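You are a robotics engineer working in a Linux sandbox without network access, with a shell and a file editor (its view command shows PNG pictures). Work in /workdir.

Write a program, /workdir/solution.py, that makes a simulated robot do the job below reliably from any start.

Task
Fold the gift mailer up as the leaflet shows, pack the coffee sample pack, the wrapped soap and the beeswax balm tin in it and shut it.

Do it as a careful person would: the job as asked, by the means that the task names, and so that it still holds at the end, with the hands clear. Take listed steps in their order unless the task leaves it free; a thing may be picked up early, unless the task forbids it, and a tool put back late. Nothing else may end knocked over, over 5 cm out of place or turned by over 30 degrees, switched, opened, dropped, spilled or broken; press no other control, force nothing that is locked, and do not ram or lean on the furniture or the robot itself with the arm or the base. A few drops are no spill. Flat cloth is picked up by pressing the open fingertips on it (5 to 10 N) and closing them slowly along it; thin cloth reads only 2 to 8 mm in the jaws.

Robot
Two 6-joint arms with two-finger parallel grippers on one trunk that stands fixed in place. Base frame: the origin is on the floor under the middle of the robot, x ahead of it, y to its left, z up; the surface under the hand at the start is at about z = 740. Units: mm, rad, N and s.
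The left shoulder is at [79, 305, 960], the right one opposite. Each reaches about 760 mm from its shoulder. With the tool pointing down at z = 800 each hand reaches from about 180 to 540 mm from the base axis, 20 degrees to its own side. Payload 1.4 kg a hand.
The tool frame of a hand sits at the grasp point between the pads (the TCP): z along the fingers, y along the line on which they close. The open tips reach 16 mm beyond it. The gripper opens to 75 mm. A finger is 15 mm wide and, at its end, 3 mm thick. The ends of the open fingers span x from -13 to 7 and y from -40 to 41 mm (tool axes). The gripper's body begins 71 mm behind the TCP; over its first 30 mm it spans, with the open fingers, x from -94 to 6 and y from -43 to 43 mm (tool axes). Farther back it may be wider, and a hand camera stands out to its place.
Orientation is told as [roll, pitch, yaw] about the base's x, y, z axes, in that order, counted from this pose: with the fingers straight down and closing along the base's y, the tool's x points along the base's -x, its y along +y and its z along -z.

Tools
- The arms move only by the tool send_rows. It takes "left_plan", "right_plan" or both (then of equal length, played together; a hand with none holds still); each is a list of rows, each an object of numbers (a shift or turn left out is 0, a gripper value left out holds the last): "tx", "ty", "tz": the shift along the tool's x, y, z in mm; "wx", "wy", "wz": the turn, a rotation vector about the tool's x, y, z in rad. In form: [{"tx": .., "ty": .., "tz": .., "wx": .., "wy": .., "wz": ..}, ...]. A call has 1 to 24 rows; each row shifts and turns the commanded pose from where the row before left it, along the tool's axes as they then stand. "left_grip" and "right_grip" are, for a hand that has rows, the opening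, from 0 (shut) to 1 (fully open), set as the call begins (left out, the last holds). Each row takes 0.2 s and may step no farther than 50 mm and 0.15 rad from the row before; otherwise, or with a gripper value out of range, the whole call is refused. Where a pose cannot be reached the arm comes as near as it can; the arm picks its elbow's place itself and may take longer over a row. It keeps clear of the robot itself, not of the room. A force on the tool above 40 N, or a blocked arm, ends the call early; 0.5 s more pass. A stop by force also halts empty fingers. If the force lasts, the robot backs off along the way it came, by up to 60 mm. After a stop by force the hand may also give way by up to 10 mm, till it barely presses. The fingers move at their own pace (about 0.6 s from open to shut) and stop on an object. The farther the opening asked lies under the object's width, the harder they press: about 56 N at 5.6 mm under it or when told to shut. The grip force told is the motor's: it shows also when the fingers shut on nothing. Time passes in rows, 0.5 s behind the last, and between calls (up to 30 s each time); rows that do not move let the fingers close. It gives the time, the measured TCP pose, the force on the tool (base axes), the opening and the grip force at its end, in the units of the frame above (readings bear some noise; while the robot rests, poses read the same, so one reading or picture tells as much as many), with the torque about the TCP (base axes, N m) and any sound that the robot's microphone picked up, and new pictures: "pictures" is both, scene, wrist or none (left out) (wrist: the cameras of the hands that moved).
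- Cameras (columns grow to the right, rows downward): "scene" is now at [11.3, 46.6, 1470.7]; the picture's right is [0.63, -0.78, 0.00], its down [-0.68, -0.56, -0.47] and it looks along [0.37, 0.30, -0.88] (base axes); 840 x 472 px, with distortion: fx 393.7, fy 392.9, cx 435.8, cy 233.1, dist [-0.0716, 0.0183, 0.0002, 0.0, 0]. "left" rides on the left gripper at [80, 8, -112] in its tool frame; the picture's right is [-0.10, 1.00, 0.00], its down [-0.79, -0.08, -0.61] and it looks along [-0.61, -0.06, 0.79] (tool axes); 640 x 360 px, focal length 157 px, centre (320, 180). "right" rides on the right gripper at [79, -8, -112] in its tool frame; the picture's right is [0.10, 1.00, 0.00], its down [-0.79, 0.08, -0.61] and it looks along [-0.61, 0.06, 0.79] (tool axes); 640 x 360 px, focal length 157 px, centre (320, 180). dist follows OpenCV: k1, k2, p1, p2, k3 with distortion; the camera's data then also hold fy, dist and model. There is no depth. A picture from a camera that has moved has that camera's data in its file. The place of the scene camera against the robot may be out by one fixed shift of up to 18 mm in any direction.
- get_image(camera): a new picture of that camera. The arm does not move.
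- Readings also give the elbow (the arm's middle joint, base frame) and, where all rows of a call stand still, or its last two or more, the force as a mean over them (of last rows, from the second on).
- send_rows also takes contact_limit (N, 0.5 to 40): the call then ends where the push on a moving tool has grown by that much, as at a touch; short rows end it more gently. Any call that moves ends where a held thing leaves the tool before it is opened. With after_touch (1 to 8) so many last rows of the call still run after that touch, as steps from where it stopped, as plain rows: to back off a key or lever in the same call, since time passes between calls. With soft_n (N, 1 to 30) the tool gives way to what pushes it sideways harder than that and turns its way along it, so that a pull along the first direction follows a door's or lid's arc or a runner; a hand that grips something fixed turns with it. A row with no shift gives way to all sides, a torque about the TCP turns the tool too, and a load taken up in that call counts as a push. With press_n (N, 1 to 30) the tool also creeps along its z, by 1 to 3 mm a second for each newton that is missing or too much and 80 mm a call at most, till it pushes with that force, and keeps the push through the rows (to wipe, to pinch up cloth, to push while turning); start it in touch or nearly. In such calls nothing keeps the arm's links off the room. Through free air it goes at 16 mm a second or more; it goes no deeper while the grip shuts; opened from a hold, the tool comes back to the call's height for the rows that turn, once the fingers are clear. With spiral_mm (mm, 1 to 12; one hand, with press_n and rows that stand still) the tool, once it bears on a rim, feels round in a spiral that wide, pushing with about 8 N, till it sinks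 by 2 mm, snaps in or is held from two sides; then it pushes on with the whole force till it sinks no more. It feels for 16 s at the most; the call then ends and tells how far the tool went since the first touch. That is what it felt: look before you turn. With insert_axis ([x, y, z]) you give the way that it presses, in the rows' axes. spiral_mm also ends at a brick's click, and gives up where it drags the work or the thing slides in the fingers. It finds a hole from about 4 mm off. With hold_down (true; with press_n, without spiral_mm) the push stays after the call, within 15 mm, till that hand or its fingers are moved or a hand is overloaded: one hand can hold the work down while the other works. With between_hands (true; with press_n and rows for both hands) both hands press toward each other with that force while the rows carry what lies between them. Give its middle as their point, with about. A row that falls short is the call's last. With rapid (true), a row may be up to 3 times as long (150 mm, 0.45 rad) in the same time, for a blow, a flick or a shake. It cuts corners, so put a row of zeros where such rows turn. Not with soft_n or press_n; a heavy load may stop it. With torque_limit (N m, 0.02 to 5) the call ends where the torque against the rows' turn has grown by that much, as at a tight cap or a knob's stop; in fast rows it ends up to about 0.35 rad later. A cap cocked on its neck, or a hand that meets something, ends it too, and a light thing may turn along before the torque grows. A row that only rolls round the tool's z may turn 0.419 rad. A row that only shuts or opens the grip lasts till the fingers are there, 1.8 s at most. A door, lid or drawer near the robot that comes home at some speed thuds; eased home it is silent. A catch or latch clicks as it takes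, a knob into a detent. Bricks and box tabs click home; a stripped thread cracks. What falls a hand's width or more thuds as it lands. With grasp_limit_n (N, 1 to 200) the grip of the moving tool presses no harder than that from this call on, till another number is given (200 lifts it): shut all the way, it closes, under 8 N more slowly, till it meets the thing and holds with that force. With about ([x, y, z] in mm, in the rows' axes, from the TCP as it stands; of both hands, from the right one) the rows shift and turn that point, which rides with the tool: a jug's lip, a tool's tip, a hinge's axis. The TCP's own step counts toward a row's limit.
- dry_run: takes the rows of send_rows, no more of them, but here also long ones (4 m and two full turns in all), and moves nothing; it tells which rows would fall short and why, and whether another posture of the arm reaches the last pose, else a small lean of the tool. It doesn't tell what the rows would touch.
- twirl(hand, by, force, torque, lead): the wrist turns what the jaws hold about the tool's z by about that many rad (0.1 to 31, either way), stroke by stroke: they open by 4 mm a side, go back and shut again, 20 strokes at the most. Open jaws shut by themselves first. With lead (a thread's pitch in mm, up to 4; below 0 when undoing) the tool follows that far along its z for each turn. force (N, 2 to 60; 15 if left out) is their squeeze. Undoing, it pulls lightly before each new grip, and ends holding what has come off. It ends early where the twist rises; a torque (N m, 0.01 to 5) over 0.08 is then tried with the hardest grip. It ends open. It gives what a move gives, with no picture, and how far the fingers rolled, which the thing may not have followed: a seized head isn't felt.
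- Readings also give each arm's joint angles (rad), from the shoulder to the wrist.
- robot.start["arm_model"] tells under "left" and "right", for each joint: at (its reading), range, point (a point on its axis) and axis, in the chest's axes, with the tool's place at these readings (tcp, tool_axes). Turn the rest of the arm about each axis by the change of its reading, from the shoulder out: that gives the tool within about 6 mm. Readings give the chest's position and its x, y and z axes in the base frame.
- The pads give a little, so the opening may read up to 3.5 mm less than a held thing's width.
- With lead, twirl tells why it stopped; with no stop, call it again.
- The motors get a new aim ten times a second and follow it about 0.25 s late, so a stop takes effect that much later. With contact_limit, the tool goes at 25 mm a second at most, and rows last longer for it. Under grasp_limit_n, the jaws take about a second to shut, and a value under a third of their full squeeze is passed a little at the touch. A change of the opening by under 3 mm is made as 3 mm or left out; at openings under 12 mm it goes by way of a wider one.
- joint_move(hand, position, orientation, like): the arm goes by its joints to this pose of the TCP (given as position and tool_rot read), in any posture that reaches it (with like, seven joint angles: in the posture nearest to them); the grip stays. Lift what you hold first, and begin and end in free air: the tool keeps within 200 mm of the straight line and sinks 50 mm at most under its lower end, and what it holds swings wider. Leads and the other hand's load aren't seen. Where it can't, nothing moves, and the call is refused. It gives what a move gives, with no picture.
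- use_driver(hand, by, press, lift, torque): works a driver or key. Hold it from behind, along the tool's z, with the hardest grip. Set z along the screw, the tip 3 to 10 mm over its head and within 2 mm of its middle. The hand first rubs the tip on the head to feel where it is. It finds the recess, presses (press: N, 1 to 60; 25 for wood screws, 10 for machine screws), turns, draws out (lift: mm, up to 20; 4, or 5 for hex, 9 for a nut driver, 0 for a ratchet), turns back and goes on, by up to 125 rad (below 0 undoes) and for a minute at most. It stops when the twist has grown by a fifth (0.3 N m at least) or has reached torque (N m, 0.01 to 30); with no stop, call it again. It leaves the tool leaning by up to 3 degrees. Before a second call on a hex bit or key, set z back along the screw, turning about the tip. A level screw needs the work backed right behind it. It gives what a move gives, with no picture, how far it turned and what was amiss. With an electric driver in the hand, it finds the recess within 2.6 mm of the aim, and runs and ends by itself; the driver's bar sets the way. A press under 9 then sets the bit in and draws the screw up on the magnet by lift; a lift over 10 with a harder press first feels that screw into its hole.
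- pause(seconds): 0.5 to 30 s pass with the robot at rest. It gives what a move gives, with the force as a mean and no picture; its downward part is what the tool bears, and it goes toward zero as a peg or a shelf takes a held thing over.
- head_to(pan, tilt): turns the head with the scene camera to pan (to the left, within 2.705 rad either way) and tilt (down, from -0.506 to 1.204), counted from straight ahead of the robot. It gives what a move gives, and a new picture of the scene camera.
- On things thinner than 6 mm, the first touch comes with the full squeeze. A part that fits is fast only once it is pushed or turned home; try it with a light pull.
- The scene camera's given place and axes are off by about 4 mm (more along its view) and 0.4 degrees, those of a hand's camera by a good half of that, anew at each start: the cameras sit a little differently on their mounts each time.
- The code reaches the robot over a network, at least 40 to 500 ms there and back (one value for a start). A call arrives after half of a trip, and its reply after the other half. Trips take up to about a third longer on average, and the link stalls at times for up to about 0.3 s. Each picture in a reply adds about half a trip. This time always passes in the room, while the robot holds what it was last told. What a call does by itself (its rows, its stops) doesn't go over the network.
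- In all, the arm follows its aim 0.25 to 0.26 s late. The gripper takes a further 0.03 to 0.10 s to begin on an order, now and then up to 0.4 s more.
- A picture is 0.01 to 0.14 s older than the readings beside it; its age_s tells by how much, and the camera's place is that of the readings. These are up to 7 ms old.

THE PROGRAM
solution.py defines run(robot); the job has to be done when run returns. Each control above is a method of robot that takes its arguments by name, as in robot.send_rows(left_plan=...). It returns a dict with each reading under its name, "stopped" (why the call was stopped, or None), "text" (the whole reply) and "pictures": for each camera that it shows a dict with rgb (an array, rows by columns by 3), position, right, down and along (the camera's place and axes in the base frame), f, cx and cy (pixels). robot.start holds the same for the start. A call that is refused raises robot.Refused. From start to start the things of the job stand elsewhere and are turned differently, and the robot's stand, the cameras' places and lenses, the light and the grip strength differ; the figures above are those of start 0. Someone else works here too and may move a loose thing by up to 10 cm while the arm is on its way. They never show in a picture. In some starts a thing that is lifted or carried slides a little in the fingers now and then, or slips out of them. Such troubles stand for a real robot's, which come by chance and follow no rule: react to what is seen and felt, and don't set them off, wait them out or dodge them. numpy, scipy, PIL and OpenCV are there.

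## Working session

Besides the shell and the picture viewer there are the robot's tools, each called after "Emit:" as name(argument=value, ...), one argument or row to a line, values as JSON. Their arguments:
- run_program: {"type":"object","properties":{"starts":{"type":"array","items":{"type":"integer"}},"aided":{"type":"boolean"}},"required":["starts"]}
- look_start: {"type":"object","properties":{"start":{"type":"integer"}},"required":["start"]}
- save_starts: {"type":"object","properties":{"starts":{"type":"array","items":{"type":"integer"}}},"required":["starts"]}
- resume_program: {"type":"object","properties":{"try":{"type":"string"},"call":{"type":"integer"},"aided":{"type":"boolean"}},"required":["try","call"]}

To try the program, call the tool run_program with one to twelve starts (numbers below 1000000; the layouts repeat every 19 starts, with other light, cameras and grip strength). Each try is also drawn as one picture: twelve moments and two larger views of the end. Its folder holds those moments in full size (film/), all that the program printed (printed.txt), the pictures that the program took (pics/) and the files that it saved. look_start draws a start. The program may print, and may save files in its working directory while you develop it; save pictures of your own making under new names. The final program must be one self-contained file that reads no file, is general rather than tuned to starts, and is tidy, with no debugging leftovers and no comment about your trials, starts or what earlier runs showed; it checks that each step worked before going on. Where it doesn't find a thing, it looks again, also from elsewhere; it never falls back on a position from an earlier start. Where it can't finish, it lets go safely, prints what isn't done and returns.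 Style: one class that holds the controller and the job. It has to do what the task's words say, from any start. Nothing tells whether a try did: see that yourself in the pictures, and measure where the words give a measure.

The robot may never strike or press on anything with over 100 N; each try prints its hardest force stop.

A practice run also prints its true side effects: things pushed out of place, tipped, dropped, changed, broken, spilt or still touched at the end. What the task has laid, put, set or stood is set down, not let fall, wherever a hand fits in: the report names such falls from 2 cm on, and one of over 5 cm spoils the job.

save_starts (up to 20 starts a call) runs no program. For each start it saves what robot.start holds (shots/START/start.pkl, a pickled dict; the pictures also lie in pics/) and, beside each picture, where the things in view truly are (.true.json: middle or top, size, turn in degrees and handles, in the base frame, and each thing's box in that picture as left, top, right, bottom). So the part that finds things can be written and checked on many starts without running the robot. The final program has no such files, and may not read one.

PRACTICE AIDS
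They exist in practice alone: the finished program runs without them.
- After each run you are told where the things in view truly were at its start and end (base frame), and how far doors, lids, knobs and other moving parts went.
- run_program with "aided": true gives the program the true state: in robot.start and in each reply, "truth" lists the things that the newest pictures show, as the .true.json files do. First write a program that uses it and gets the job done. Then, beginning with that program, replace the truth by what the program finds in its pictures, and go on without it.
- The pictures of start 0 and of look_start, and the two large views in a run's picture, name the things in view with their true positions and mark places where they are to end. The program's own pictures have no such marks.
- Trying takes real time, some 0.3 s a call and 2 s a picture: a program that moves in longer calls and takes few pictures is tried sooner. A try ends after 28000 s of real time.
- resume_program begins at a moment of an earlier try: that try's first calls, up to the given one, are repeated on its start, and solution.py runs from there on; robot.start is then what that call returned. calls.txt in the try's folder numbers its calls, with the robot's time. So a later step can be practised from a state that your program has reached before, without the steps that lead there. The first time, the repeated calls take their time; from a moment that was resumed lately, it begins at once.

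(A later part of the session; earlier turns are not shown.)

```bash
cd /workdir && cat src/a_head.py src/b_kin.py src/c_sight.py
```

```text
"""Folds the gift mailer, packs the three goods and shuts the lid. Units: mm, N, s and, unless told, degrees."""
import collections
import contextlib
import functools
import itertools

import cv2
import numpy as np
from scipy.spatial.transform import Rotation

HANDS = ('left', 'right')
JOINTS = [0, 1, 3, 4, 5, 6]                          # the readings' third joint is a dummy
STIFFNESS = np.array([80., 80, 80, 10, 10, 10])      # N m per rad
PLATFORM = (155, 880)                                # x and z of the front edge of the robot's own platform
TABLE = 740.
CARD = 2.7
TIP = 16.
MAP = (550, 100, 4.)                                 # middle of the map of the table, and size of its cells
CELL = 3.                                            # size of the cells of a chart of edges
X, Y, UP = np.eye(3)
AXES = [np.array(v) / np.linalg.norm(v) for v in itertools.product((-1, 0, 1), repeat=3) if any(v)]

# The blank, in its own frame: x to the right, y towards the lid, z up from the table.
# name: (parent, point on the crease, crease axis, outline)
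EAR = [(85.3, 100), (105, 98.5), (130.3, 83.2), (130.3, 55.8), (126, 51.8), (85.3, 51.8)]
WING = [(77.5, 105), (88, 107), (97, 112.5), (106, 122.5), (114, 133.5), (122, 146), (122, 174.8), (77.5, 190.7)]
PANELS = {
    'base': (None, (0, 0), (1, 0), [(-88.2, -49), (88.2, -49), (88.2, 49), (-88.2, 49)]),
    'front wall': ('base', (0, -49), (-1, 0), [(85.3, -49), (85.3, -101.7), (10.3, -101.7), (7.2, -94.5), (0, -91.5),
                                               (-7.2, -94.5), (-10.3, -101.7), (-85.3, -101.7), (-85.3, -49)]),
    'back wall': ('base', (0, 49), (1, 0), [(85.3, 49), (85.3, 101.9), (-85.3, 101.9), (-85.3, 49)]),
    'lid': ('back wall', (0, 101.9), (1, 0), [(78, 101.9), (78, 196.8), (-78, 196.8), (-78, 101.9)]),
    'tuck flap': ('lid', (0, 196.8), (1, 0), [(73, 196.8), (73, 227), (70, 235), (63, 241), (54, 243.7), (-54, 243.7),
                                              (-63, 241), (-70, 235), (-73, 227), (-73, 196.8)]),
    **{f'{side} {name}': (parent.format(side), (s * x, 0), (0, -s), [(s * u, v) for u, v in outline])
       for side, s in (('left', -1), ('right', 1)) for name, parent, x, outline in (
           ('front ear', 'front wall', 85, [(u, -v) for u, v in EAR]),
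           ('back ear', 'back wall', 85, EAR),
           ('lid wing', 'lid', 77.5, WING),
           ('outer wall', 'base', 88.2, [(88.2, -49.8), (141.4, -49.8), (141.4, 49.8), (88.2, 49.8)]),
           ('wall top', '{} outer wall', 141.4, [(141.4, -45.8), (148.1, -45.5), (148.1, 45.5), (141.4, 45.8)]),
           ('inner wall', '{} wall top', 148.1, [(148.1, -45.5), (200, -43.2), (200, 43.2), (148.1, 45.5)]))}}
CREASES = list(PANELS)[1:]
SET = 78                                             # an ear or a wing that rests farther in than this is folded
LOCKED = {'outer wall': 90, 'wall top': 83, 'inner wall': 97, 'front ear': 90, 'back ear': 90}

# Colours are told as tones: brightness, red over blue and green over blue, on a log scale.
KRAFT = np.array([0, .65, .55])
LIFTS = (0, .6, 1.2, -.6)                            # changes of bias that allow for shade and glare
THICK = 17.                                          # height of each of the goods
BOARD = (260, 110, 8)
# Length and width; weights and bias that take its tones to 1 and others to 0; the score from which it counts as seen;
# its place in the mailer; and the bearing of the hand's camera and the hand's lean across the grip as it is set down.
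Good = collections.namedtuple('Good', 'size colour sure slot camera tilt')
GOODS = {'coffee sample pack': Good((70, 45), (-.35, 2.5, -2.9, -.35), .42, (-44, 6), 270, 9),
         'wrapped soap': Good((54, 36), (0, -2.5, 5, -2.4), .55, (49, 8), 270, -10),
         'beeswax balm tin': Good((40, 40), (1.2, -3, -3, 3.9), .55, (5, -4), 0, -12)}

# Poses (x, y, yaw) of the mailer at which the arms reach all that a stage needs: the best one, the least and the most;
# places round the mailer, as x + iy, where the fingers come down in that stage; and how the creases stand at its start.
STATIONS = {'walls': ((372, 175, 7), (328, 150, 2), (395, 235, 11), (30 - 125j,), {}),
            'sides': ((408, 185, -86), (395, 150, -90), (420, 235, -82), (-225, 225), {'front wall': 85, 'back wall': 85}),
            'packing': ((412, 90, -84), (400, 65, -87), (422, 130, -80), (-30 - 60j, 30 - 60j),
                        {crease: 90 for crease in CREASES if 'ear' in crease or 'wall' in crease})}

# Ways to hold a hand that pushes: the camera's bearing from the push, and how far the hand's top may lean ahead.
PUSHES = {0: (-12, 0, 12, 24, 34), 180: (-12, -24, -34), 90: (-24, -12, 0, 12, 20), -90: (-24, -12, 0, 12, 20)}

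# What is estimated from the pictures, with the spread that it has at first.
UNKNOWNS = {
    'box': [10, 10, 4],                              # x, y and yaw of the mailer's base
    'table': [2],                                    # how far the table's top lies above TABLE
    'left': [1.8] * 6, 'right': [1.8] * 6,           # true joint angles less their readings
    'scene camera': [9, 9, 9, .4, .4, .4],           # shift and turn of each camera, in its own axes
    'left camera': [1.3, 1.3, 2, .2, .2, .2], 'right camera': [1.3, 1.3, 2, .2, .2, .2],
    **{name: [.3] for name in CREASES}}
ENDS = np.cumsum([len(spreads) for spreads in UNKNOWNS.values()])
SLOT = {name: slice(end - len(UNKNOWNS[name]), end) for name, end in zip(UNKNOWNS, ENDS)}

# Spheres (link, x, y, z, radius) round the arm in its neutral posture, from the TCP.
NEUTRAL = np.array([0, 0, np.pi / 2, np.pi / 2, np.pi / 2, 0])
SPHERES = np.array([
    [5, -91, 0, 123, 8], [5, -42, -1, 122, 4], [5, 44, 0, 156, 34], [5, 12, 47, 2, 6], [5, 21, 47, 27, 3],
    [5, -1, 59, 59, 7], [5, 59, 67, 59, 3], [5, 88, 57, 57, 9], [5, -1, 30, 94, 2], [5, 93, 15, 96, 5],
    [5, 10, -36, -18, 7], [5, -9, -33, 9, 5], [5, 9, -65, 61, 4], [5, 37, -47, 50, 5], [5, 86, -59, 60, 9],
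    [5, 6, -40, 88, 2], [5, 89, -23, 74, 8], [4, 85, -1, 164, 30], [3, 115, -1, 161, 32], [3, 113, -1, 183, 33],
    [3, 53, -1, 224, 48], [2, 57, 23, 247, 26], [2, 41, -1, 236, 45], [2, -14, -6, 225, 28], [2, -64, 4, 234, 29],
    [2, -153, -3, 240, 26]], float)
# Corners, in tool axes, of the +y finger when it is shut and of the gripper's body.
FINGER = np.array([(x, y, z) for z, back, thick in ((16, -5, 3), (-34, -49, 18), (-50, -94, 24), (-71, -94, 28))
                   for x in (7, back) for y in (0, thick)], float)
BODY = np.array([(x, y, z) for x in (7, -94) for y in (-50, 50) for z in (-71, -150)], float)
BRACKET = np.array([(x, y, z) for x in (7, 105) for y in (-28, 28) for z in (-85, -140)], float)


def vec(*v):
    return np.array(v, float)


def level(points):
    """Points as seen from above: x + iy."""
    return points @ (1, 1j, 0)


def solid(places, z=0.):
    return np.stack(np.broadcast_arrays(np.real(places), np.imag(places), z), -1)


def unit(v):
    return v / np.maximum(np.linalg.norm(v, axis=-1, keepdims=True), 1e-9)


def capped(v, most):
    return v * min(1, most / max(np.linalg.norm(v), 1e-9))


def sin(degrees):
    return np.sin(np.radians(degrees))


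def cos(degrees):
    return np.cos(np.radians(degrees))


def rotation(axis, angle):
    """Rotation matrix about a unit axis, by an angle in rad."""
    k = np.array([[0, -axis[2], axis[1]], [axis[2], 0, -axis[0]], [-axis[1], axis[0], 0]])
    return np.eye(3) + np.sin(angle) * k + (1 - np.cos(angle)) * k @ k


def turned(axis, degrees):
    return rotation(axis, np.radians(degrees))


def rotvec(matrix):
    return Rotation.from_matrix(matrix).as_rotvec()


def attitude(camera, lean_x=0., lean_y=0.):
    """Axes of a tool that points down, its camera towards that bearing, its top leaning so along x and y."""
    lean = Rotation.from_rotvec(np.radians([-lean_y, lean_x, 0])).as_matrix()
    return lean @ turned(UP, camera) @ np.diag([1., -1, -1])


def leaning(camera, lean):
    """Axes of a tool whose camera is towards that bearing and whose top leans the same way."""
    return attitude(camera, lean * cos(camera), lean * sin(camera))


def facing(side, outward, forward):
    """Axes of a tool whose camera is at the mailer's front and whose top leans so to that side and to the front."""
    return attitude(270, side * outward, -forward)


def hands(side):
    """The hand that works on that side of the mailer (1: right, -1: left), and the other one."""
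    return HANDS[::-side]


def arc(x, end, angle, radius):
    """A point of the front (end -1) or back wall (end 1), so far from its crease, when it is raised to this angle."""
    return vec(x, end * (49 + radius * cos(angle)), CARD / 2 + radius * sin(angle))


def panel_frames(angles):
    """Rotation and shift that take each panel from the flat blank to where these crease angles put it."""
    frames = {'base': (np.eye(3), np.zeros(3))}
    for name in CREASES:
        parent, point, axis, _ = PANELS[name]
        turn, shift = frames[parent]
        pivot = vec(*point, CARD / 2)
        fold = turned(vec(*axis, 0), angles.get(name, 0.))
        frames[name] = turn @ fold, shift + turn @ (pivot - fold @ pivot)
    return frames


def project(camera, points):
    """Pixels and depths of points in the base frame."""
    local = (points - camera['place']) @ camera['axes'].T
    flat = local[..., :2] / np.maximum(local[..., 2:], 1)
    square = np.minimum((flat ** 2).sum(-1, keepdims=True), 3)
    k1, k2 = camera['dist'][:2]
    return flat * (1 + k1 * square + k2 * square ** 2) * camera['focal'] + camera['centre'], local[..., 2]


def onto(camera, points, height):
    """Where the camera's rays through the points meet the level plane at that height."""
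    rays = points - camera['place']
    return camera['place'] + rays * (height - camera['place'][2]) / np.minimum(rays[..., 2:], -1)


def peak(scores):
    """The highest of a square array's values, and its place counted from the middle."""
    index = np.unravel_index(scores.argmax(), scores.shape)
    return scores[index], np.array(index) - len(scores) // 2


def mean_under(image, mask):
    """The image's mean under the mask, for each place of the mask."""
    return cv2.matchTemplate(image, mask / mask.sum(), cv2.TM_CCORR)


def overlay(ridges, points, directions, weights):
    """Slides an outline over a chart of edges. Tells the best score and its shift; places are complex numbers."""
    half = int(np.abs(points).max(initial=0) / CELL) + 1
    normals = -weights * (directions / np.maximum(np.abs(directions), 1e-9)) ** 2
    template = np.zeros((2 * half + 1, 2 * half + 1, 2), np.float32)
    cells = np.round(np.array([points.real, points.imag]) / CELL).astype(int) + half
    np.add.at(template, tuple(cells), np.c_[normals.real, normals.imag])
    score, place = peak(cv2.matchTemplate(ridges, template, cv2.TM_CCORR))
    return score, CELL * complex(*place)


def rectangle(length, width):
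    """Its corners, as complex numbers."""
    return np.array([complex(x * length, y * width) / 2 for x in (-1, 1) for y in (-1, 1)])


def board_rim():
    """Points round the board in its own frame, and the side that each lies on, as complex numbers."""
    corners = rectangle(*BOARD[:2])[[0, 1, 3, 2]]
    return np.linspace(corners, np.roll(corners, 1), 50, False).ravel(), np.tile(np.roll(corners, 1) - corners, 50)


def paint(image, points, value):
    """Fills the hull of points whose real part is the row and whose imaginary part is the column."""
    cv2.fillConvexPoly(image, cv2.convexHull(np.int32(np.c_[points.imag, points.real] * 16)), value, shift=4)


def sampled(image, pixels):
    """The image's values at a two-dimensional array of pixels."""
    return cv2.remap(image, pixels.astype(np.float32), None, cv2.INTER_LINEAR, borderMode=cv2.BORDER_REPLICATE)


PARKED = {'left': (vec(230, 540, 1010), attitude(225, -12, -12)),
          'right': (vec(230, -520, 1010), attitude(135, -12, 12))}
PANS = (.25, .6, -.1)                                # of the head, in rad
WATCHING = {'left': (vec(370, 440, 995), attitude(180, -8)), 'right': (vec(370, -70, 995), attitude(180, -8))}


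class Setback(Exception):
    """Something went wrong; the step may be tried again."""


class MailerJob:
    """Drives the arms and does the job. Poses are those of a fingertip, in the frame of the mailer's base."""

    def __init__(self, robot):
        self.robot = robot
        self.troubles = Setback, robot.Refused
        self.reading = robot.start
        self.chain = {hand: self.read_chain(robot.start['arm_model'][hand]) for hand in HANDS}
        for hand in HANDS:
            self.chain[hand]['neutral'] = self.forward(hand, NEUTRAL)
        self.mount = {hand: self.read_mount(hand) for hand in HANDS}
        self.aim = {hand: self.joints(hand) for hand in HANDS}  # commanded joint angles
        self.state = np.zeros(ENDS[-1])
        self.covariance = np.diag(np.concatenate(list(UNKNOWNS.values())) ** 2)
        self.random = np.random.default_rng(0)
        self.trace_blank()
        self.cast = {}                                          # what each camera adds to the tones
        self.goods = {}                                         # middle of each one's top, and bearing of its length
        self.board = self.overview = None
        self.free = {}                                          # maps of the distance to the other things
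        self.roomy = False
        self.displaced = 0j                                     # how far the board has been slid
        self.clicks = 0
        self.locked = set()                                     # side walls that have clicked
        self.packed = set()
        self.home = False                                       # whether the lid was felt to go all the way down
        self.tries = collections.Counter()

    # ---- What is known

    def __getitem__(self, name):
        values = self.state[SLOT[name]]
        return values[0] if len(values) == 1 else values.copy()

    def expect(self, name, value, spread):
        """Forgets what was known of an unknown and takes it to lie near this value."""
        self.state[SLOT[name]] = value
        self.covariance[SLOT[name]] = self.covariance[:, SLOT[name]] = 0
        self.doubt(name, spread)

    def doubt(self, name, spread):
        index = np.arange(len(self.state))[SLOT[name]]
        self.covariance[index, index] += np.square(spread)

    def frames(self):
        return panel_frames({name: self[name] for name in CREASES})

    def on_panel(self, panel, x, y, gap, angles):
        """A point so far off the outside of a panel when the creases are at these angles, and the way into it."""
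        turn, shift = panel_frames(angles)[panel]
        return turn @ vec(x, y, -gap) + shift, turn[:, 2]

    def heading(self):
        return turned(UP, self['box'][2])

    def to_world(self, point):
        return vec(*self['box'][:2], TABLE + self['table']) + np.asarray(point, float) @ self.heading().T

    def to_box(self, point):
< truncated lines 304-391 >
...oll(corners, -1, 0)):
                normal = unit((b - a)[::-1] * (1, -1))
                normal *= -np.sign(cv2.pointPolygonTest(np.float32(corners), tuple((a + b) / 2 + normal), True))
                count = int(np.linalg.norm(b - a) / 5 + .3)
                for point in a + np.outer(np.arange(count) + .5, b - a) / max(count, 1):
                    beyond = self.panel_at(point + 1.2 * normal)
                    joined = beyond >= 0 and (names[beyond] == parent or PANELS[names[beyond]][0] == name)
                    rim.append((*point, *normal, index, beyond if joined else -1))
        self.rim = np.array(rim)
        self.carried = np.eye(len(names), dtype=bool)           # [panel, crease]: does the crease move the panel?
        for index, name in enumerate(names[1:], 1):
            self.carried[index] |= self.carried[names.index(PANELS[name][0])]

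    def panel_at(self, points):
        cells = np.clip(np.round(points * 2 + 512), 0, 1023).astype(int)
        return self.panel_map[cells[..., 1], cells[..., 0]]

    def shoot(self, name):
        """Takes a picture and prepares it for fitting."""
        return self.develop(name, self.robot.get_image(camera=name)['pictures'][name])

    def develop(self, name, picture):
        shot = dict(name=name, rgb=picture['rgb'], place=np.array(picture['position'], float),
                    axes=np.array([picture[k] for k in ('right', 'down', 'along')], float),
                    focal=vec(picture['f'], picture.get('fy', picture['f'])), centre=vec(picture['cx'], picture['cy']),
                    dist=picture.get('dist', (0, 0)))
        if name in HANDS:
            place, axes = self.mount[name]
            tool = shot['axes'].T @ axes
            shot['q'] = self.inverse(name, shot['place'] - tool @ place, tool)[0]
        logs = np.log(cv2.GaussianBlur(picture['rgb'].astype(np.float32), (0, 0), .7) + 10)
        shot['tones'] = logs @ np.float32([[.4, 1.3, 0], [.5, 0, 2], [.1, -1.3, -2]]) - self.cast.get(name, 0)
        shot['slopes'] = [cv2.Sobel(shot['tones'], -1, *order, scale=1 / 8) for order in ((1, 0), (0, 1))]
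        shot['hidden'] = self.arm_mask(self.corrected(shot))
        return shot

    def balance(self, shot):
        """Learns a camera's colour cast from the flat blank."""
        camera = self.corrected(shot)
        pixels = project(camera, self.to_world([[(x, y, CARD) for x in range(-60, 61, 10) for y in range(-80, 200, 10)]]))[0]
        shown = cv2.remap(1 - camera['hidden'], np.float32(pixels), None, cv2.INTER_NEAREST) > 0
        if shot['name'] not in self.cast and shown.sum() > 60 and self['back wall'] < 30:
            self.cast[shot['name']] = np.float32(np.median(sampled(shot['tones'], pixels)[shown], 0) - KRAFT)
            shot['tones'] -= self.cast[shot['name']]

    def corrected(self, shot):
        """The picture with its camera where that is thought to be."""
        name, place, axes = shot['name'], shot['place'], shot['axes']
        if name in HANDS:
            tcp, tool = self.forward(name, shot['q'] + np.radians(self[name]))[:2]
            place, axes = tcp + tool @ self.mount[name][0], self.mount[name][1] @ tool.T
        shift, turn = self[name + ' camera'].reshape(2, 3)
        return dict(shot, place=place + shift @ axes, axes=Rotation.from_rotvec(np.radians(turn)).as_matrix().T @ axes)

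    def arm_mask(self, camera):
        """Where the robot itself shows in a picture."""
        mask = np.zeros(camera['rgb'].shape[:2], np.uint8)
        parts = [np.array([(x, y, PLATFORM[1]) for x in (0, PLATFORM[0] + 8) for y in (-380, 380)])]
        for hand in HANDS:
            q = self.posture(hand)
            tcp, tool = self.forward(hand, q)[:2]
            finger = FINGER + Y * self.reading[hand + '_opening'] / 2
            own = [finger[:8], finger[4:], finger[:8] * (1, -1, 1), finger[4:] * (1, -1, 1), BODY]
            parts += [tcp + part @ tool.T for part in own + [BRACKET] * (hand != camera['name'])]
            if hand != camera['name']:
                large = SPHERES[:, 4] > 20
                for pixel, depth, radius in zip(*project(camera, self.spheres(hand, q)[large]), SPHERES[large, 4]):
                    if depth > 60:
                        cv2.circle(mask, np.int32(pixel), int(1.3 * radius * camera['focal'][0] / depth), 1, -1)
        for part in parts[camera['name'] in HANDS:]:
            pixels, depth = project(camera, part)
            if (depth > 15).sum() > 2:
                cv2.fillConvexPoly(mask, cv2.convexHull(np.int32(pixels[depth > 15])), 1)
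        return cv2.dilate(mask, np.ones((7, 7), np.uint8))

    def first_hit(self, eye, points, frames, spared):
        """How far behind each point the ray from the eye first meets a panel other than the spared one."""
        rays = points - eye
        nearest = np.full(len(points), np.inf)
        for index, (turn, shift) in enumerate(frames.values()):
            origin, ray = (eye - shift) @ turn, rays @ turn
            for face in (0, CARD):
                reach = (face - origin[2]) / (ray[:, 2] + 1e-9)
                hit = (self.panel_at(origin[:2] + reach[:, None] * ray[:, :2]) == index) & (reach > 0)
                nearest = np.where(hit & (spared != index), np.minimum(nearest, reach), nearest)
        return (nearest - 1) * np.linalg.norm(rays, axis=1)

    def edges(self, camera):
        """The points of the card's edges that this camera should see."""
        frames = self.frames()
        eye = self.to_box(camera['place'])
        panel, joined = self.rim[:, 4:].T.astype(int)
        turns, shifts = (np.array(part) for part in zip(*frames.values()))
        middle = np.einsum('nij,nj->ni', turns[panel, :, :2], self.rim[:, :2]) + shifts[panel]
        outward = np.einsum('nij,nj->ni', turns[panel, :, :2], self.rim[:, 2:4])
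        face = turns[panel, :, 2]
        middle += face * CARD / 2
        view = unit(eye - middle)
        side = np.sign((face * view).sum(1, keepdims=True))
        other = turns[joined, :, 2]
        bend = (face * other).sum(1)
        corner = (joined >= 0) & ((other * view).sum(1) * side[:, 0] > .1) & (bend > -.5)   # both faces show
        near = middle + side * np.where(corner[:, None], (face + other) / np.maximum(1 + bend, .5)[:, None], face) * CARD / 2
        far = middle - side * face * CARD / 2
        cut = (joined < 0) & ((outward * view).sum(1) > .1)                                  # the cut edge shows
        kept = ~corner | ((bend < .85) & (panel < joined))
        points, face_points = np.r_[near[kept], far[cut]], np.r_[near[kept], near[cut]]
        outward, face, view, panel = (np.r_[a[kept], a[cut]] for a in (outward, face, view, panel))
        inner = np.r_[(corner | cut)[kept], np.zeros(cut.sum(), bool)]
        along = np.cross(face, outward)
        across = unit(np.cross(along, view))
        across *= np.sign((across * outward).sum(1, keepdims=True))
        behind = self.first_hit(eye, points + 3 * across, frames, panel)
        seen = (self.first_hit(eye, points, frames, panel) > -2) & (inner | (behind > 4))
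        world, ahead, beside, on_face = (self.to_world(p) for p in (points, points + along, points + across, face_points - 4 * outward))
        pixels, depth = project(camera, world)
        tangent = project(camera, ahead)[0] - pixels
        normal = unit(tangent[:, ::-1] * (1, -1))
        normal *= np.sign(((project(camera, beside)[0] - pixels) * normal).sum(1, keepdims=True))
        height, width = camera['hidden'].shape
        cells = np.clip(np.round(pixels), 0, (width - 1, height - 1)).astype(int)
        seen &= (depth > 30) & (pixels > 4).all(1) & (pixels < (width - 5, height - 5)).all(1)
        seen &= camera['hidden'][cells[:, 1], cells[:, 0]] == 0
        weight = np.clip(np.linalg.norm(tangent, axis=1) * 5 / 4, 0, 1) * np.where(inner | np.isfinite(behind), .6, 1)
        crowd = np.exp(-((pixels[:, None] - pixels[seen]) ** 2).sum(2) / 8) @ weight[seen]
        weight /= np.maximum(crowd / 1.4, 1)                    # edges that fall together count once
        inset = ((project(camera, on_face)[0] - pixels) * normal).sum(1)
        return dict(points=world[seen], along=(ahead - world)[seen], pixels=pixels[seen], normal=normal[seen], panel=panel[seen],
                    weight=weight[seen], inset=inset[seen], outer=(~inner & np.isinf(behind))[seen])

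    def edge_slopes(self, camera, edges):
        """How many pixels each point moves across its edge for a unit change of each unknown."""
        points, name = edges['points'], camera['name']
        pull = np.stack([((project(camera, points + step / 2)[0] - project(camera, points - step / 2)[0])
                          * edges['normal']).sum(1) for step in np.eye(3)], 1)
        twist = np.cross(points, pull)

        def about(axes, pivots):
            return np.radians(twist @ axes.T - pull @ np.cross(axes, pivots).T)

        slopes = np.zeros((len(points), len(self.state)))
        slopes[:, SLOT['box']] = np.c_[pull[:, :2], about(UP[None], self.to_world((0, 0, 0)))]
        slopes[:, SLOT['table']] = pull[:, 2:]
        slopes[:, SLOT[name + ' camera']] = -np.c_[pull @ camera['axes'].T, about(camera['axes'], camera['place'])]
        if name in HANDS:
            _, _, pivots, axes = self.forward(name, camera['q'] + np.radians(self[name]))
            slopes[:, SLOT[name]] = -about(axes, pivots)
        frames = self.frames()
        axes = np.array([frames[crease][0] @ vec(*PANELS[crease][2], 0) for crease in CREASES]) @ self.heading().T
        pivots = self.to_world([frames[c][0] @ vec(*PANELS[c][1], CARD / 2) + frames[c][1] for c in CREASES])
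        slopes[:, -len(CREASES):] = about(axes, pivots) * self.carried[edges['panel'], 1:]
        return slopes

    def cardness(self, tones):
        """Near 1 for the colours of kraft card, near 0 for others."""
        bright, warm, yellow = np.moveaxis(tones, -1, 0)
        palest = np.clip(.03 - .5 * bright, -.1, .12)           # strong light washes the colour out
        hue = (yellow + .13) / np.maximum(warm + .15, .1)
        return (np.clip((warm - palest) / .15, 0, 1) * np.clip((2.2 - warm) / .4, 0, 1)
                * np.clip((hue - .52) / .12, 0, 1) * np.clip((1.4 - hue) / .15, 0, 1))

    def evidence(self, camera, edges, offsets):
        """For each point and offset across its edge, how much the picture looks like the card's edge there (0 to 1)."""
        normal = edges['normal'][:, None]
        line = edges['pixels'][:, None] + offsets[:, None] * normal
        du, dv = (sampled(slope, line) for slope in camera['slopes'])
        across = np.linalg.norm(du * normal[..., :1] + dv * normal[..., 1:], axis=2)
        along = np.linalg.norm(du * normal[..., 1:] - dv * normal[..., :1], axis=2)
        strength = np.maximum(across - .7 * along - .008, 0)
        inside = sampled(camera['tones'], line + np.minimum(edges['inset'], -1.5)[:, None, None] * normal)
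        crest = across / (cv2.dilate(across, np.ones((1, 9), np.uint8)) + 1e-6)
        contrast = np.linalg.norm(inside - sampled(camera['tones'], line + 2.5 * normal), axis=2)
        apart = np.where(edges['outer'][:, None], np.clip(contrast / .2, .2, 1), 1)     # a crease is no outline
        return strength / (strength + .03) * crest ** 2 * self.cardness(inside) * apart

    def fit(self, shots):
        """Moves the estimate so that the card's edges lie on those in the pictures.
        Tells how much they speak for it, and the share of the edges that match."""
        prior = self.state.copy()
        spreads, basis = np.linalg.eigh(self.covariance)
        root = basis * np.sqrt(np.maximum(spreads, 0))
        change = np.zeros(len(prior))                           # in units of the spread
        for reach, blur in ((45, 3), (16, 1.5), (4, .7), (2.5, .5), (2, .5)):
            offsets = np.arange(-reach, reach + .1, .5)
            slopes, evidence, weight = [], [], []
            for camera in map(self.corrected, shots):
                edges = self.edges(camera)
                if len(edges['weight']) > 5:
                    slopes.append(self.edge_slopes(camera, edges) @ root)
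                    evidence.append(self.evidence(camera, edges, offsets))
                    weight.append(edges['weight'])
            if not slopes:
                return 0, 0
            slopes, evidence, weight = (np.concatenate(part) for part in (slopes, evidence, weight))
            if reach > 5:
                change = change + self.likeliest(slopes, evidence, weight, change, blur)
            else:
                change, information = self.nearest(slopes, evidence, weight, change, offsets, blur)
            self.state = prior + root @ change
        self.covariance = root @ np.linalg.inv(information) @ root.T
        matches = evidence.max(1)
        return weight @ (np.minimum(matches, .6) - .3) - change @ change / 8, np.average(matches > .3, weights=weight)

    def likeliest(self, slopes, evidence, weight, change, blur):
        """Searches widely, by drawing guesses and narrowing in on the best of them."""
        kernel = np.exp(-(np.arange(-12, 13) / 2 / blur) ** 2 / 2)
        padded = np.pad(evidence, ((0, 0), (13, 13)))
        table = np.max([k * padded[:, i:i + evidence.shape[1] + 2] for i, k in enumerate(kernel)], 0)
        _, sizes, basis = np.linalg.svd(slopes / np.sqrt(len(slopes)), full_matrices=False)
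        basis = basis[sizes > .3 * blur]
        if not len(basis):
            return 0
        moves, start = np.float32(2 * basis @ slopes.T), basis @ change
        rows = np.arange(len(table)) * table.shape[1]
        guesses = 1.3 * self.random.normal(size=(3000, len(basis))) - start
        guesses[0] = 0
        for _ in range(7):
            cells = np.clip(np.float32(guesses) @ moves + table.shape[1] / 2, 0, table.shape[1] - 1).astype(int)
            score = .5 * table.ravel()[cells + rows] @ weight - ((guesses + start) ** 2).sum(1) / 2
            best = guesses[np.argsort(-score)[:40]]
            picks = best[self.random.integers(40, size=(3, 700))]
            guesses = np.r_[best, picks[0] + .5 * (picks[1] - picks[2])]
        return best[0] @ basis

    def nearest(self, slopes, evidence, weight, change, offsets, blur):
        """Least squares on the edge that lies nearest to each point."""
        peak = (evidence * np.exp(-(offsets / offsets[-1]) ** 2)).argmax(1)
        window = evidence ** 2 * (np.abs(offsets - offsets[peak, None]) < 1.1)
        target = window @ offsets / (window.sum(1) + 1e-9)
        weight = weight * evidence[np.arange(len(peak)), peak] * .25
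        step = np.zeros(len(change))
        for _ in range(4):
            trust = weight / (1 + ((target - slopes @ step) / (2 * blur)) ** 2)
            information = slopes.T @ (slopes * trust[:, None]) + np.eye(len(change))
            step = np.linalg.solve(information, slopes.T @ (trust * target) - change)
        return change + step, information
```

```bash
cd /workdir && cat src/b_kin.py | sed -n 55,140p; head -25 src/c_sight.py; cat src/d_find.py
```

```text
    def to_world(self, point):
        return vec(*self['box'][:2], TABLE + self['table']) + np.asarray(point, float) @ self.heading().T

    def to_box(self, point):
        return (np.asarray(point, float) - self.to_world((0, 0, 0))) @ self.heading()

    # ---- Kinematics

    def read_chain(self, model):
        chest = vec(0, 0, self.reading['chest position'][2])
        axes = np.array(model['axis'], float)[JOINTS]
        u, _, v = np.linalg.svd(np.array(model['tool_axes']).T)
        return dict(at=np.array(model['at'])[JOINTS], limits=np.array(model['range'])[JOINTS],
                    points=np.array(model['point'])[JOINTS] + chest, tcp=np.array(model['tcp']) + chest,
                    axes=unit(axes), tool=u @ v)

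    def read_mount(self, hand):
        """Place and axes of a hand's camera in its tool frame."""
        tcp, tool = self.forward(hand, self.joints(hand))[:2]
        picture = self.reading['pictures'][hand]
        return (picture['position'] - tcp) @ tool, np.array([picture[k] for k in ('right', 'down', 'along')]) @ tool

    def forward(self, hand, q):
        """TCP, tool axes, and a point on and the direction of every joint axis."""
        chain = self.chain[hand]
        turn, shift, points, axes = np.eye(3), np.zeros(3), [], []
        for point, axis, change in zip(chain['points'], chain['axes'], q - chain['at']):
            points.append(turn @ point + shift)
            axes.append(turn @ axis)
            step = rotation(axis, change)
            turn, shift = turn @ step, shift + turn @ (point - step @ point)
        return turn @ chain['tcp'] + shift, turn @ chain['tool'], np.array(points), np.array(axes)

    def inverse(self, hand, tcp, tool):
        """Joint angles for a pose, elbow up, and how many degrees are left to the nearest limit (below 0: too far)."""
        origin, _, points, axes = self.chain[hand]['neutral']
        middle = vec(points[5, 0], points[0, 1], points[4, 2])          # where the last two axes meet
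        wrist = tcp - tool @ ((origin - middle) * (-1, 1, -1)) - points[0]
        bearing = np.arctan2(wrist[1], wrist[0])
        back = rotation(UP, -bearing)
        wrist, tool = back @ wrist + points[0], back @ tool
        pitch, swing = np.arctan2(-tool[0, 2], -tool[2, 2]), np.arcsin(np.clip(tool[1, 2], -1, 1))
        spin = rotation(X, -swing) @ rotation(Y, -pitch) @ tool
        upper, fore, span, last = (complex(v[2], v[0]) for v in (
            points[2] - points[1], points[3] - points[2], wrist - points[1], middle - points[3]))
        span -= last * np.exp(1j * pitch)
        cosine = (abs(span) ** 2 - abs(upper) ** 2 - abs(fore) ** 2) / (2 * abs(upper) * abs(fore))
        elbow = np.arccos(np.clip(cosine, -1, 1)) - np.angle(fore / upper)
        shoulder = np.angle(span / (upper + fore * np.exp(1j * elbow)))
        q = NEUTRAL + vec(bearing * axes[0, 2], shoulder, elbow, pitch - shoulder - elbow, swing * axes[4, 0],
                          np.arctan2(-spin[0, 1], spin[1, 1]) * axes[5, 2])
        limits = self.chain[hand]['limits']
        return q, min(np.degrees(np.minimum(q - limits[:, 0], limits[:, 1] - q).min()), 200 * (.98 - cosine))

    def joints(self, hand):
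        """The joint angles as they read, from the finer reading of the tool's pose."""
        tool = Rotation.from_euler('xyz', self.reading[hand + '_tool_rot']).as_matrix() @ np.diag([-1., 1, -1])
        return self.inverse(hand, np.array(self.reading[hand + '_position']), tool)[0]

    def posture(self, hand):
        """The joint angles as they truly are."""
        return self.joints(hand) + np.radians(self[hand])

    def spheres(self, hand, q):
        origin, _, points, axes = self.chain[hand]['neutral']
        turn, shift, centres = np.eye(3), np.zeros(3), np.zeros((len(SPHERES), 3))
        for link, (point, axis, change) in enumerate(zip(points, axes, q - NEUTRAL)):
            step = rotation(axis, change)
            turn, shift = turn @ step, shift + turn @ (point - step @ point)
            mine = SPHERES[:, 0] == link
            centres[mine] = (origin + SPHERES[mine, 1:4]) @ turn.T + shift
        return centres

    def arm_gap(self, left, right):
        distance = np.linalg.norm(self.spheres('left', left)[:, None] - self.spheres('right', right), axis=2)
        return (distance - SPHERES[:, 4] - SPHERES[:, 4][:, None]).min()

    def platform_gap(self, hand, q):
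        centres = self.spheres(hand, q)
        return (np.linalg.norm(np.maximum(centres[:, [0, 2]] - PLATFORM, 0), axis=1) - SPHERES[:, 4]).min()

    # ---- Seeing the mailer

    def trace_blank(self):
        """Maps the panels of the flat blank and sets points along their outlines."""
        self.panel_map = np.full((1024, 1024), -1, np.int8)
        for index, (*_, outline) in enumerate(PANELS.values()):
            cv2.fillPoly(self.panel_map, [np.int32(np.round(np.array(outline) * 2 + 512))], index)
        names, rim = list(PANELS), []
        for index, (name, (parent, _, _, outline)) in enumerate(PANELS.items()):
            corners = np.array(outline, float)
            for a, b in zip(corners, np.roll(corners, -1, 0)):
                normal = unit((b - a)[::-1] * (1, -1))
                normal *= -np.sign(cv2.pointPolygonTest(np.float32(corners), tuple((a + b) / 2 + normal), True))
                count = int(np.linalg.norm(b - a) / 5 + .3)
                for point in a + np.outer(np.arange(count) + .5, b - a) / max(count, 1):
                    beyond = self.panel_at(point + 1.2 * normal)
                    joined = beyond >= 0 and (names[beyond] == parent or PANELS[names[beyond]][0] == name)
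                    rim.append((*point, *normal, index, beyond if joined else -1))
        self.rim = np.array(rim)
        self.carried = np.eye(len(names), dtype=bool)           # [panel, crease]: does the crease move the panel?
        for index, name in enumerate(names[1:], 1):
            self.carried[index] |= self.carried[names.index(PANELS[name][0])]

    def panel_at(self, points):
        cells = np.clip(np.round(points * 2 + 512), 0, 1023).astype(int)

    # ---- Finding things

    def chart(self, camera, centre, reach, step):
        """A picture's tones on a level square round the centre, rows along x, and where the picture shows them."""
        ticks = np.arange(-reach, reach + 1) * step
        pixels, depth = project(camera, centre + ticks[:, None, None] * X + ticks[:, None] * Y)
        shown = cv2.remap(1 - camera['hidden'], np.float32(pixels), None, cv2.INTER_NEAREST) * (depth > 30)
        return sampled(camera['tones'], pixels), shown

    def ridges(self, camera, centre, reach):
        """A chart of the picture's edges, as vectors at twice the bearing of their normals."""
        tones, shown = self.chart(camera, centre, reach, CELL)
        slope = ((cv2.Sobel(tones, -1, 0, 1) + 1j * cv2.Sobel(tones, -1, 1, 0)) ** 2).sum(2) / 64
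        size = np.sqrt(np.abs(slope))
        slope *= cv2.erode(shown, np.ones((3, 3))) / (size + 1e-6) / (size + .04)
        return cv2.GaussianBlur(np.float32(np.dstack([slope.real, slope.imag])), (0, 0), 1.3)

    def search_mailer(self, shot, yaws, radius):
        """Slides the mailer's outline over the scene picture at these yaws and fits it at the best places."""
        state, covariance = self.state.copy(), self.covariance.copy()
        camera, centre = self.corrected(shot), self.to_world((0, 0, CARD))
        ridges = self.ridges(camera, centre, int((radius + 260) / CELL))
        guesses = []
        for yaw in yaws:
            self.state[SLOT['box']] = *centre[:2], yaw
            edges = self.edges(dict(camera, hidden=0 * camera['hidden']))
            low = edges['points'][:, 2] < TABLE + 70
            here, ahead = (level(onto(camera, points[low], centre[2]) - centre)
                           for points in (edges['points'], edges['points'] + edges['along']))
            score, shift = overlay(ridges, here, ahead - here, edges['weight'][low])
            guesses.append((score, centre[0] + shift.real, centre[1] + shift.imag, yaw))
        guesses, fits = np.array(sorted(guesses, reverse=True))[:, 1:], []
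        while len(guesses) and len(fits) < 3:
            self.state, self.covariance = state.copy(), covariance.copy()
            self.expect('box', guesses[0], (6, 6, 3))
            fits.append((*self.fit([shot]), self.state, self.covariance))
            guesses = guesses[np.linalg.norm(guesses - guesses[0], axis=1) > 15]
        _, share, self.state, self.covariance = max(fits, key=lambda fit: fit[0])
        return share

    def look(self, *cameras, shift=1.5):
        """Brings the estimate up to date; shift is how far the mailer may have been moved since the last look."""
        shots = [self.shoot(name) for name in cameras]
        for name in HANDS:
            self.doubt(name, .15)
        if self.explain(shots, (shift, 20)) < .6:
            raise Setback('the mailer does not show where it should be')
        for shot in shots:
            self.balance(shot)
        return shots

    def explain(self, shots, shifts):
        """Fits the pictures, with ever more doubt about the mailer's place. Tells the share of edges that match."""
        state, covariance = self.state, self.covariance
        for shift in shifts:
            self.state, self.covariance = state.copy(), covariance.copy()
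            self.doubt('box', (shift, shift, shift / 2))
            share = self.fit(shots)[1]
            if share >= .6:
                return share
        self.state, self.covariance = state, covariance
        return share

    def reconsider(self, shots, creases):
        """Tries other angles for the creases, together and one by one, and keeps those that match the pictures best."""
        best = self.state.copy(), self.covariance.copy()
        record, share = np.add(self.fit(shots), (1, 0))
        fitted = self.state, self.covariance
        for group in [creases] * (len(creases) > 1) + [[crease] for crease in creases]:
            state, covariance = best
            for angle in (4, 22, 40, 58, 76, 94):
                self.state, self.covariance = state.copy(), covariance.copy()
                for crease in group:
                    self.expect(crease, angle, 8)
                prior = self.state.copy(), self.covariance.copy()
                result = self.fit(shots)
                if result[0] > record:
                    (record, share), best, fitted = result, prior, (self.state, self.covariance)
        self.state, self.covariance = fitted
        return share

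    def survey(self, creases=()):
        """Takes the hands aside and finds out where the mailer is and how these creases stand."""
        for crease in ('front wall', 'back wall', 'lid', 'tuck flap'):
            self.doubt(crease, 5 if self[crease] > 10 and len(self.locked) < 2 else 1)
        for hand in HANDS:
            self.doubt(hand, .15)
        state, covariance = self.state, self.covariance
        for poses, pan in (WATCHING, None), (PARKED, PANS[1]), (PARKED, PANS[2]), (WATCHING, PANS[0]):
            self.park(poses)
            if pan is not None:
                self.turn_head(pan)
            shots = [self.shoot(name) for name in ('scene',) + HANDS * bool(creases)]
            for span, loose in (0, creases), (40, creases), (180, creases), (40, CREASES):
                self.state, self.covariance = state.copy(), covariance.copy()
                self.doubt('box', (12, 12, 6))
                if span:
                    self.search_mailer(shots[0], self['box'][2] + np.arange(-span, span, 4), 200)
                if self.reconsider(shots, loose) > .72:
                    return
        self.state, self.covariance = state, covariance
        raise Setback('the mailer is not to be seen')

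    def turn_head(self, pan):
        self.note(self.robot.head_to(pan=pan, tilt=1.05))

    def spot(self, name, shot, centre, radius, step):
        """Looks for one of the goods round the centre of its top, lit or in shade. Tells how well, where and how
        turned it shows."""
        size, weights = GOODS[name].size, GOODS[name].colour
        is_round = size[0] == size[1]
        camera, half = self.corrected(shot), int(72 / step)
        reach = half + int(radius / step)
        seen, shown = self.chart(camera, centre, reach, step)
        for panel, (turn, shift) in self.frames().items():
            corners = self.to_world(np.array(PANELS[panel][3]) @ turn[:, :2].T + shift)
            if shot['name'] == 'scene' and corners[:, 2].max() > centre[2] + 5:
                corners[:, 2] = np.maximum(corners[:, 2], centre[2])
                paint(shown, level(onto(camera, corners, centre[2]) - centre) / step + reach * (1 + 1j), 0)
        likenesses = {lift: cv2.morphologyEx(np.float32(np.clip(seen @ weights[:3] + weights[3] + lift, 0, 1) * shown),
                                             cv2.MORPH_CLOSE, np.ones((int(5 / step) * 2 + 1,) * 2)) for lift in LIFTS}
        foot = level(onto(camera, centre - THICK * UP, centre[2]) - centre)
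        outline = size[0] / 2 * np.exp(2j * np.pi * np.arange(32) / 32) if is_round else rectangle(*size)
        results = []
        for bearing in [0] if is_round else range(0, 180, 3):
            top = outline * np.exp(1j * np.radians(bearing))
            face, whole = np.zeros((2, 2 * half + 1, 2 * half + 1), np.float32)
            for mask, points in (face, top), (whole, np.r_[top, top + foot]):
                paint(mask, .96 * points / step + half * (1 + 1j), 1)
                mask[:] = cv2.GaussianBlur(mask, (0, 0), 1.5 / step)
            around = cv2.GaussianBlur(whole, (0, 0), 9 / step) * (1 - whole) ** 2
            in_view = np.maximum(mean_under(np.float32(shown), around), .3)
            for lift, likeness in likenesses.items():
                score, place = peak(mean_under(likeness, face) - mean_under(likeness, around) / in_view)
                results.append((score - .08 * abs(lift), *place, bearing))
        score, x, y, bearing = max(results)
        return score, centre + step * vec(x, y, 0), bearing

    def find_goods(self, shot):
        """Looks for the goods on their board. Tells whether they all showed."""
        centre, radius = vec(430, -30, TABLE + BOARD[2] + THICK), 330
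        for name in sorted(GOODS, key=lambda name: -GOODS[name].colour[2]):
            score, place, bearing = self.spot(name, shot, centre, radius, 2.)
            if score < GOODS[name].sure + .05:
                return False
            if radius > 190:
                centre, radius = place, 190
            self.goods[name] = place, bearing
        return True

    def map_table(self, shot):
        """Maps how far each place of the table is from the board, the white leaflet and large things of vivid colour."""
        self.overview = {key: shot[key] for key in ('name', 'place', 'axes')}, self.gaze(shot)
        tones, shown = self.chart(self.corrected(shot), vec(*MAP[:2], TABLE), 150, MAP[2])
        grey = (tones[..., 1:] < .3).all(2) & (shown > 0)
        grey[:130] = False                                      # the robot's own arms are white, too
        white = np.uint8(grey & (tones[..., 0] > np.percentile(np.r_[tones[grey, 0], .4], 85) - .2))
        vivid = np.uint8((tones[..., 2] - .6 * tones[..., 1] > .5) & (shown > 0))
        leaflet, clutter, board = np.zeros((3, *white.shape), np.uint8)
        for taken, mask, least in (leaflet, white, 1500), (clutter, vivid, 400):
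            for outline in cv2.findContours(cv2.morphologyEx(mask, cv2.MORPH_OPEN, np.ones((2, 2))), 0, 2)[0]:
                if cv2.contourArea(outline) > least:
                    cv2.fillConvexPoly(taken, cv2.convexHull(outline), 1)
        paint(board, self.cells(self.board[0] + self.board[1] * rectangle(BOARD[0] + 8, BOARD[1])), 1)
        for name, taken in ('leaflet', leaflet), ('clutter', clutter), ('board', board):
            inside, outside = (np.minimum(cv2.distanceTransform(part, cv2.DIST_L2, 5), 300) for part in (taken, 1 - taken))
            self.free[name] = MAP[2] * (outside - inside)

    def gaze(self, shot):
        """Where a picture's middle is thought to lie on the table."""
        camera = self.corrected(shot)
        return level(onto(camera, camera['place'] + 100 * camera['axes'][2], TABLE))

    def cells(self, places):
        """Cells of the map, which shifts with what has been learnt about the scene camera since it was made."""
        shot, gaze = self.overview
        return (places + gaze - self.gaze(shot) - complex(*MAP[:2])) / MAP[2] + 150 * (1 + 1j)
```

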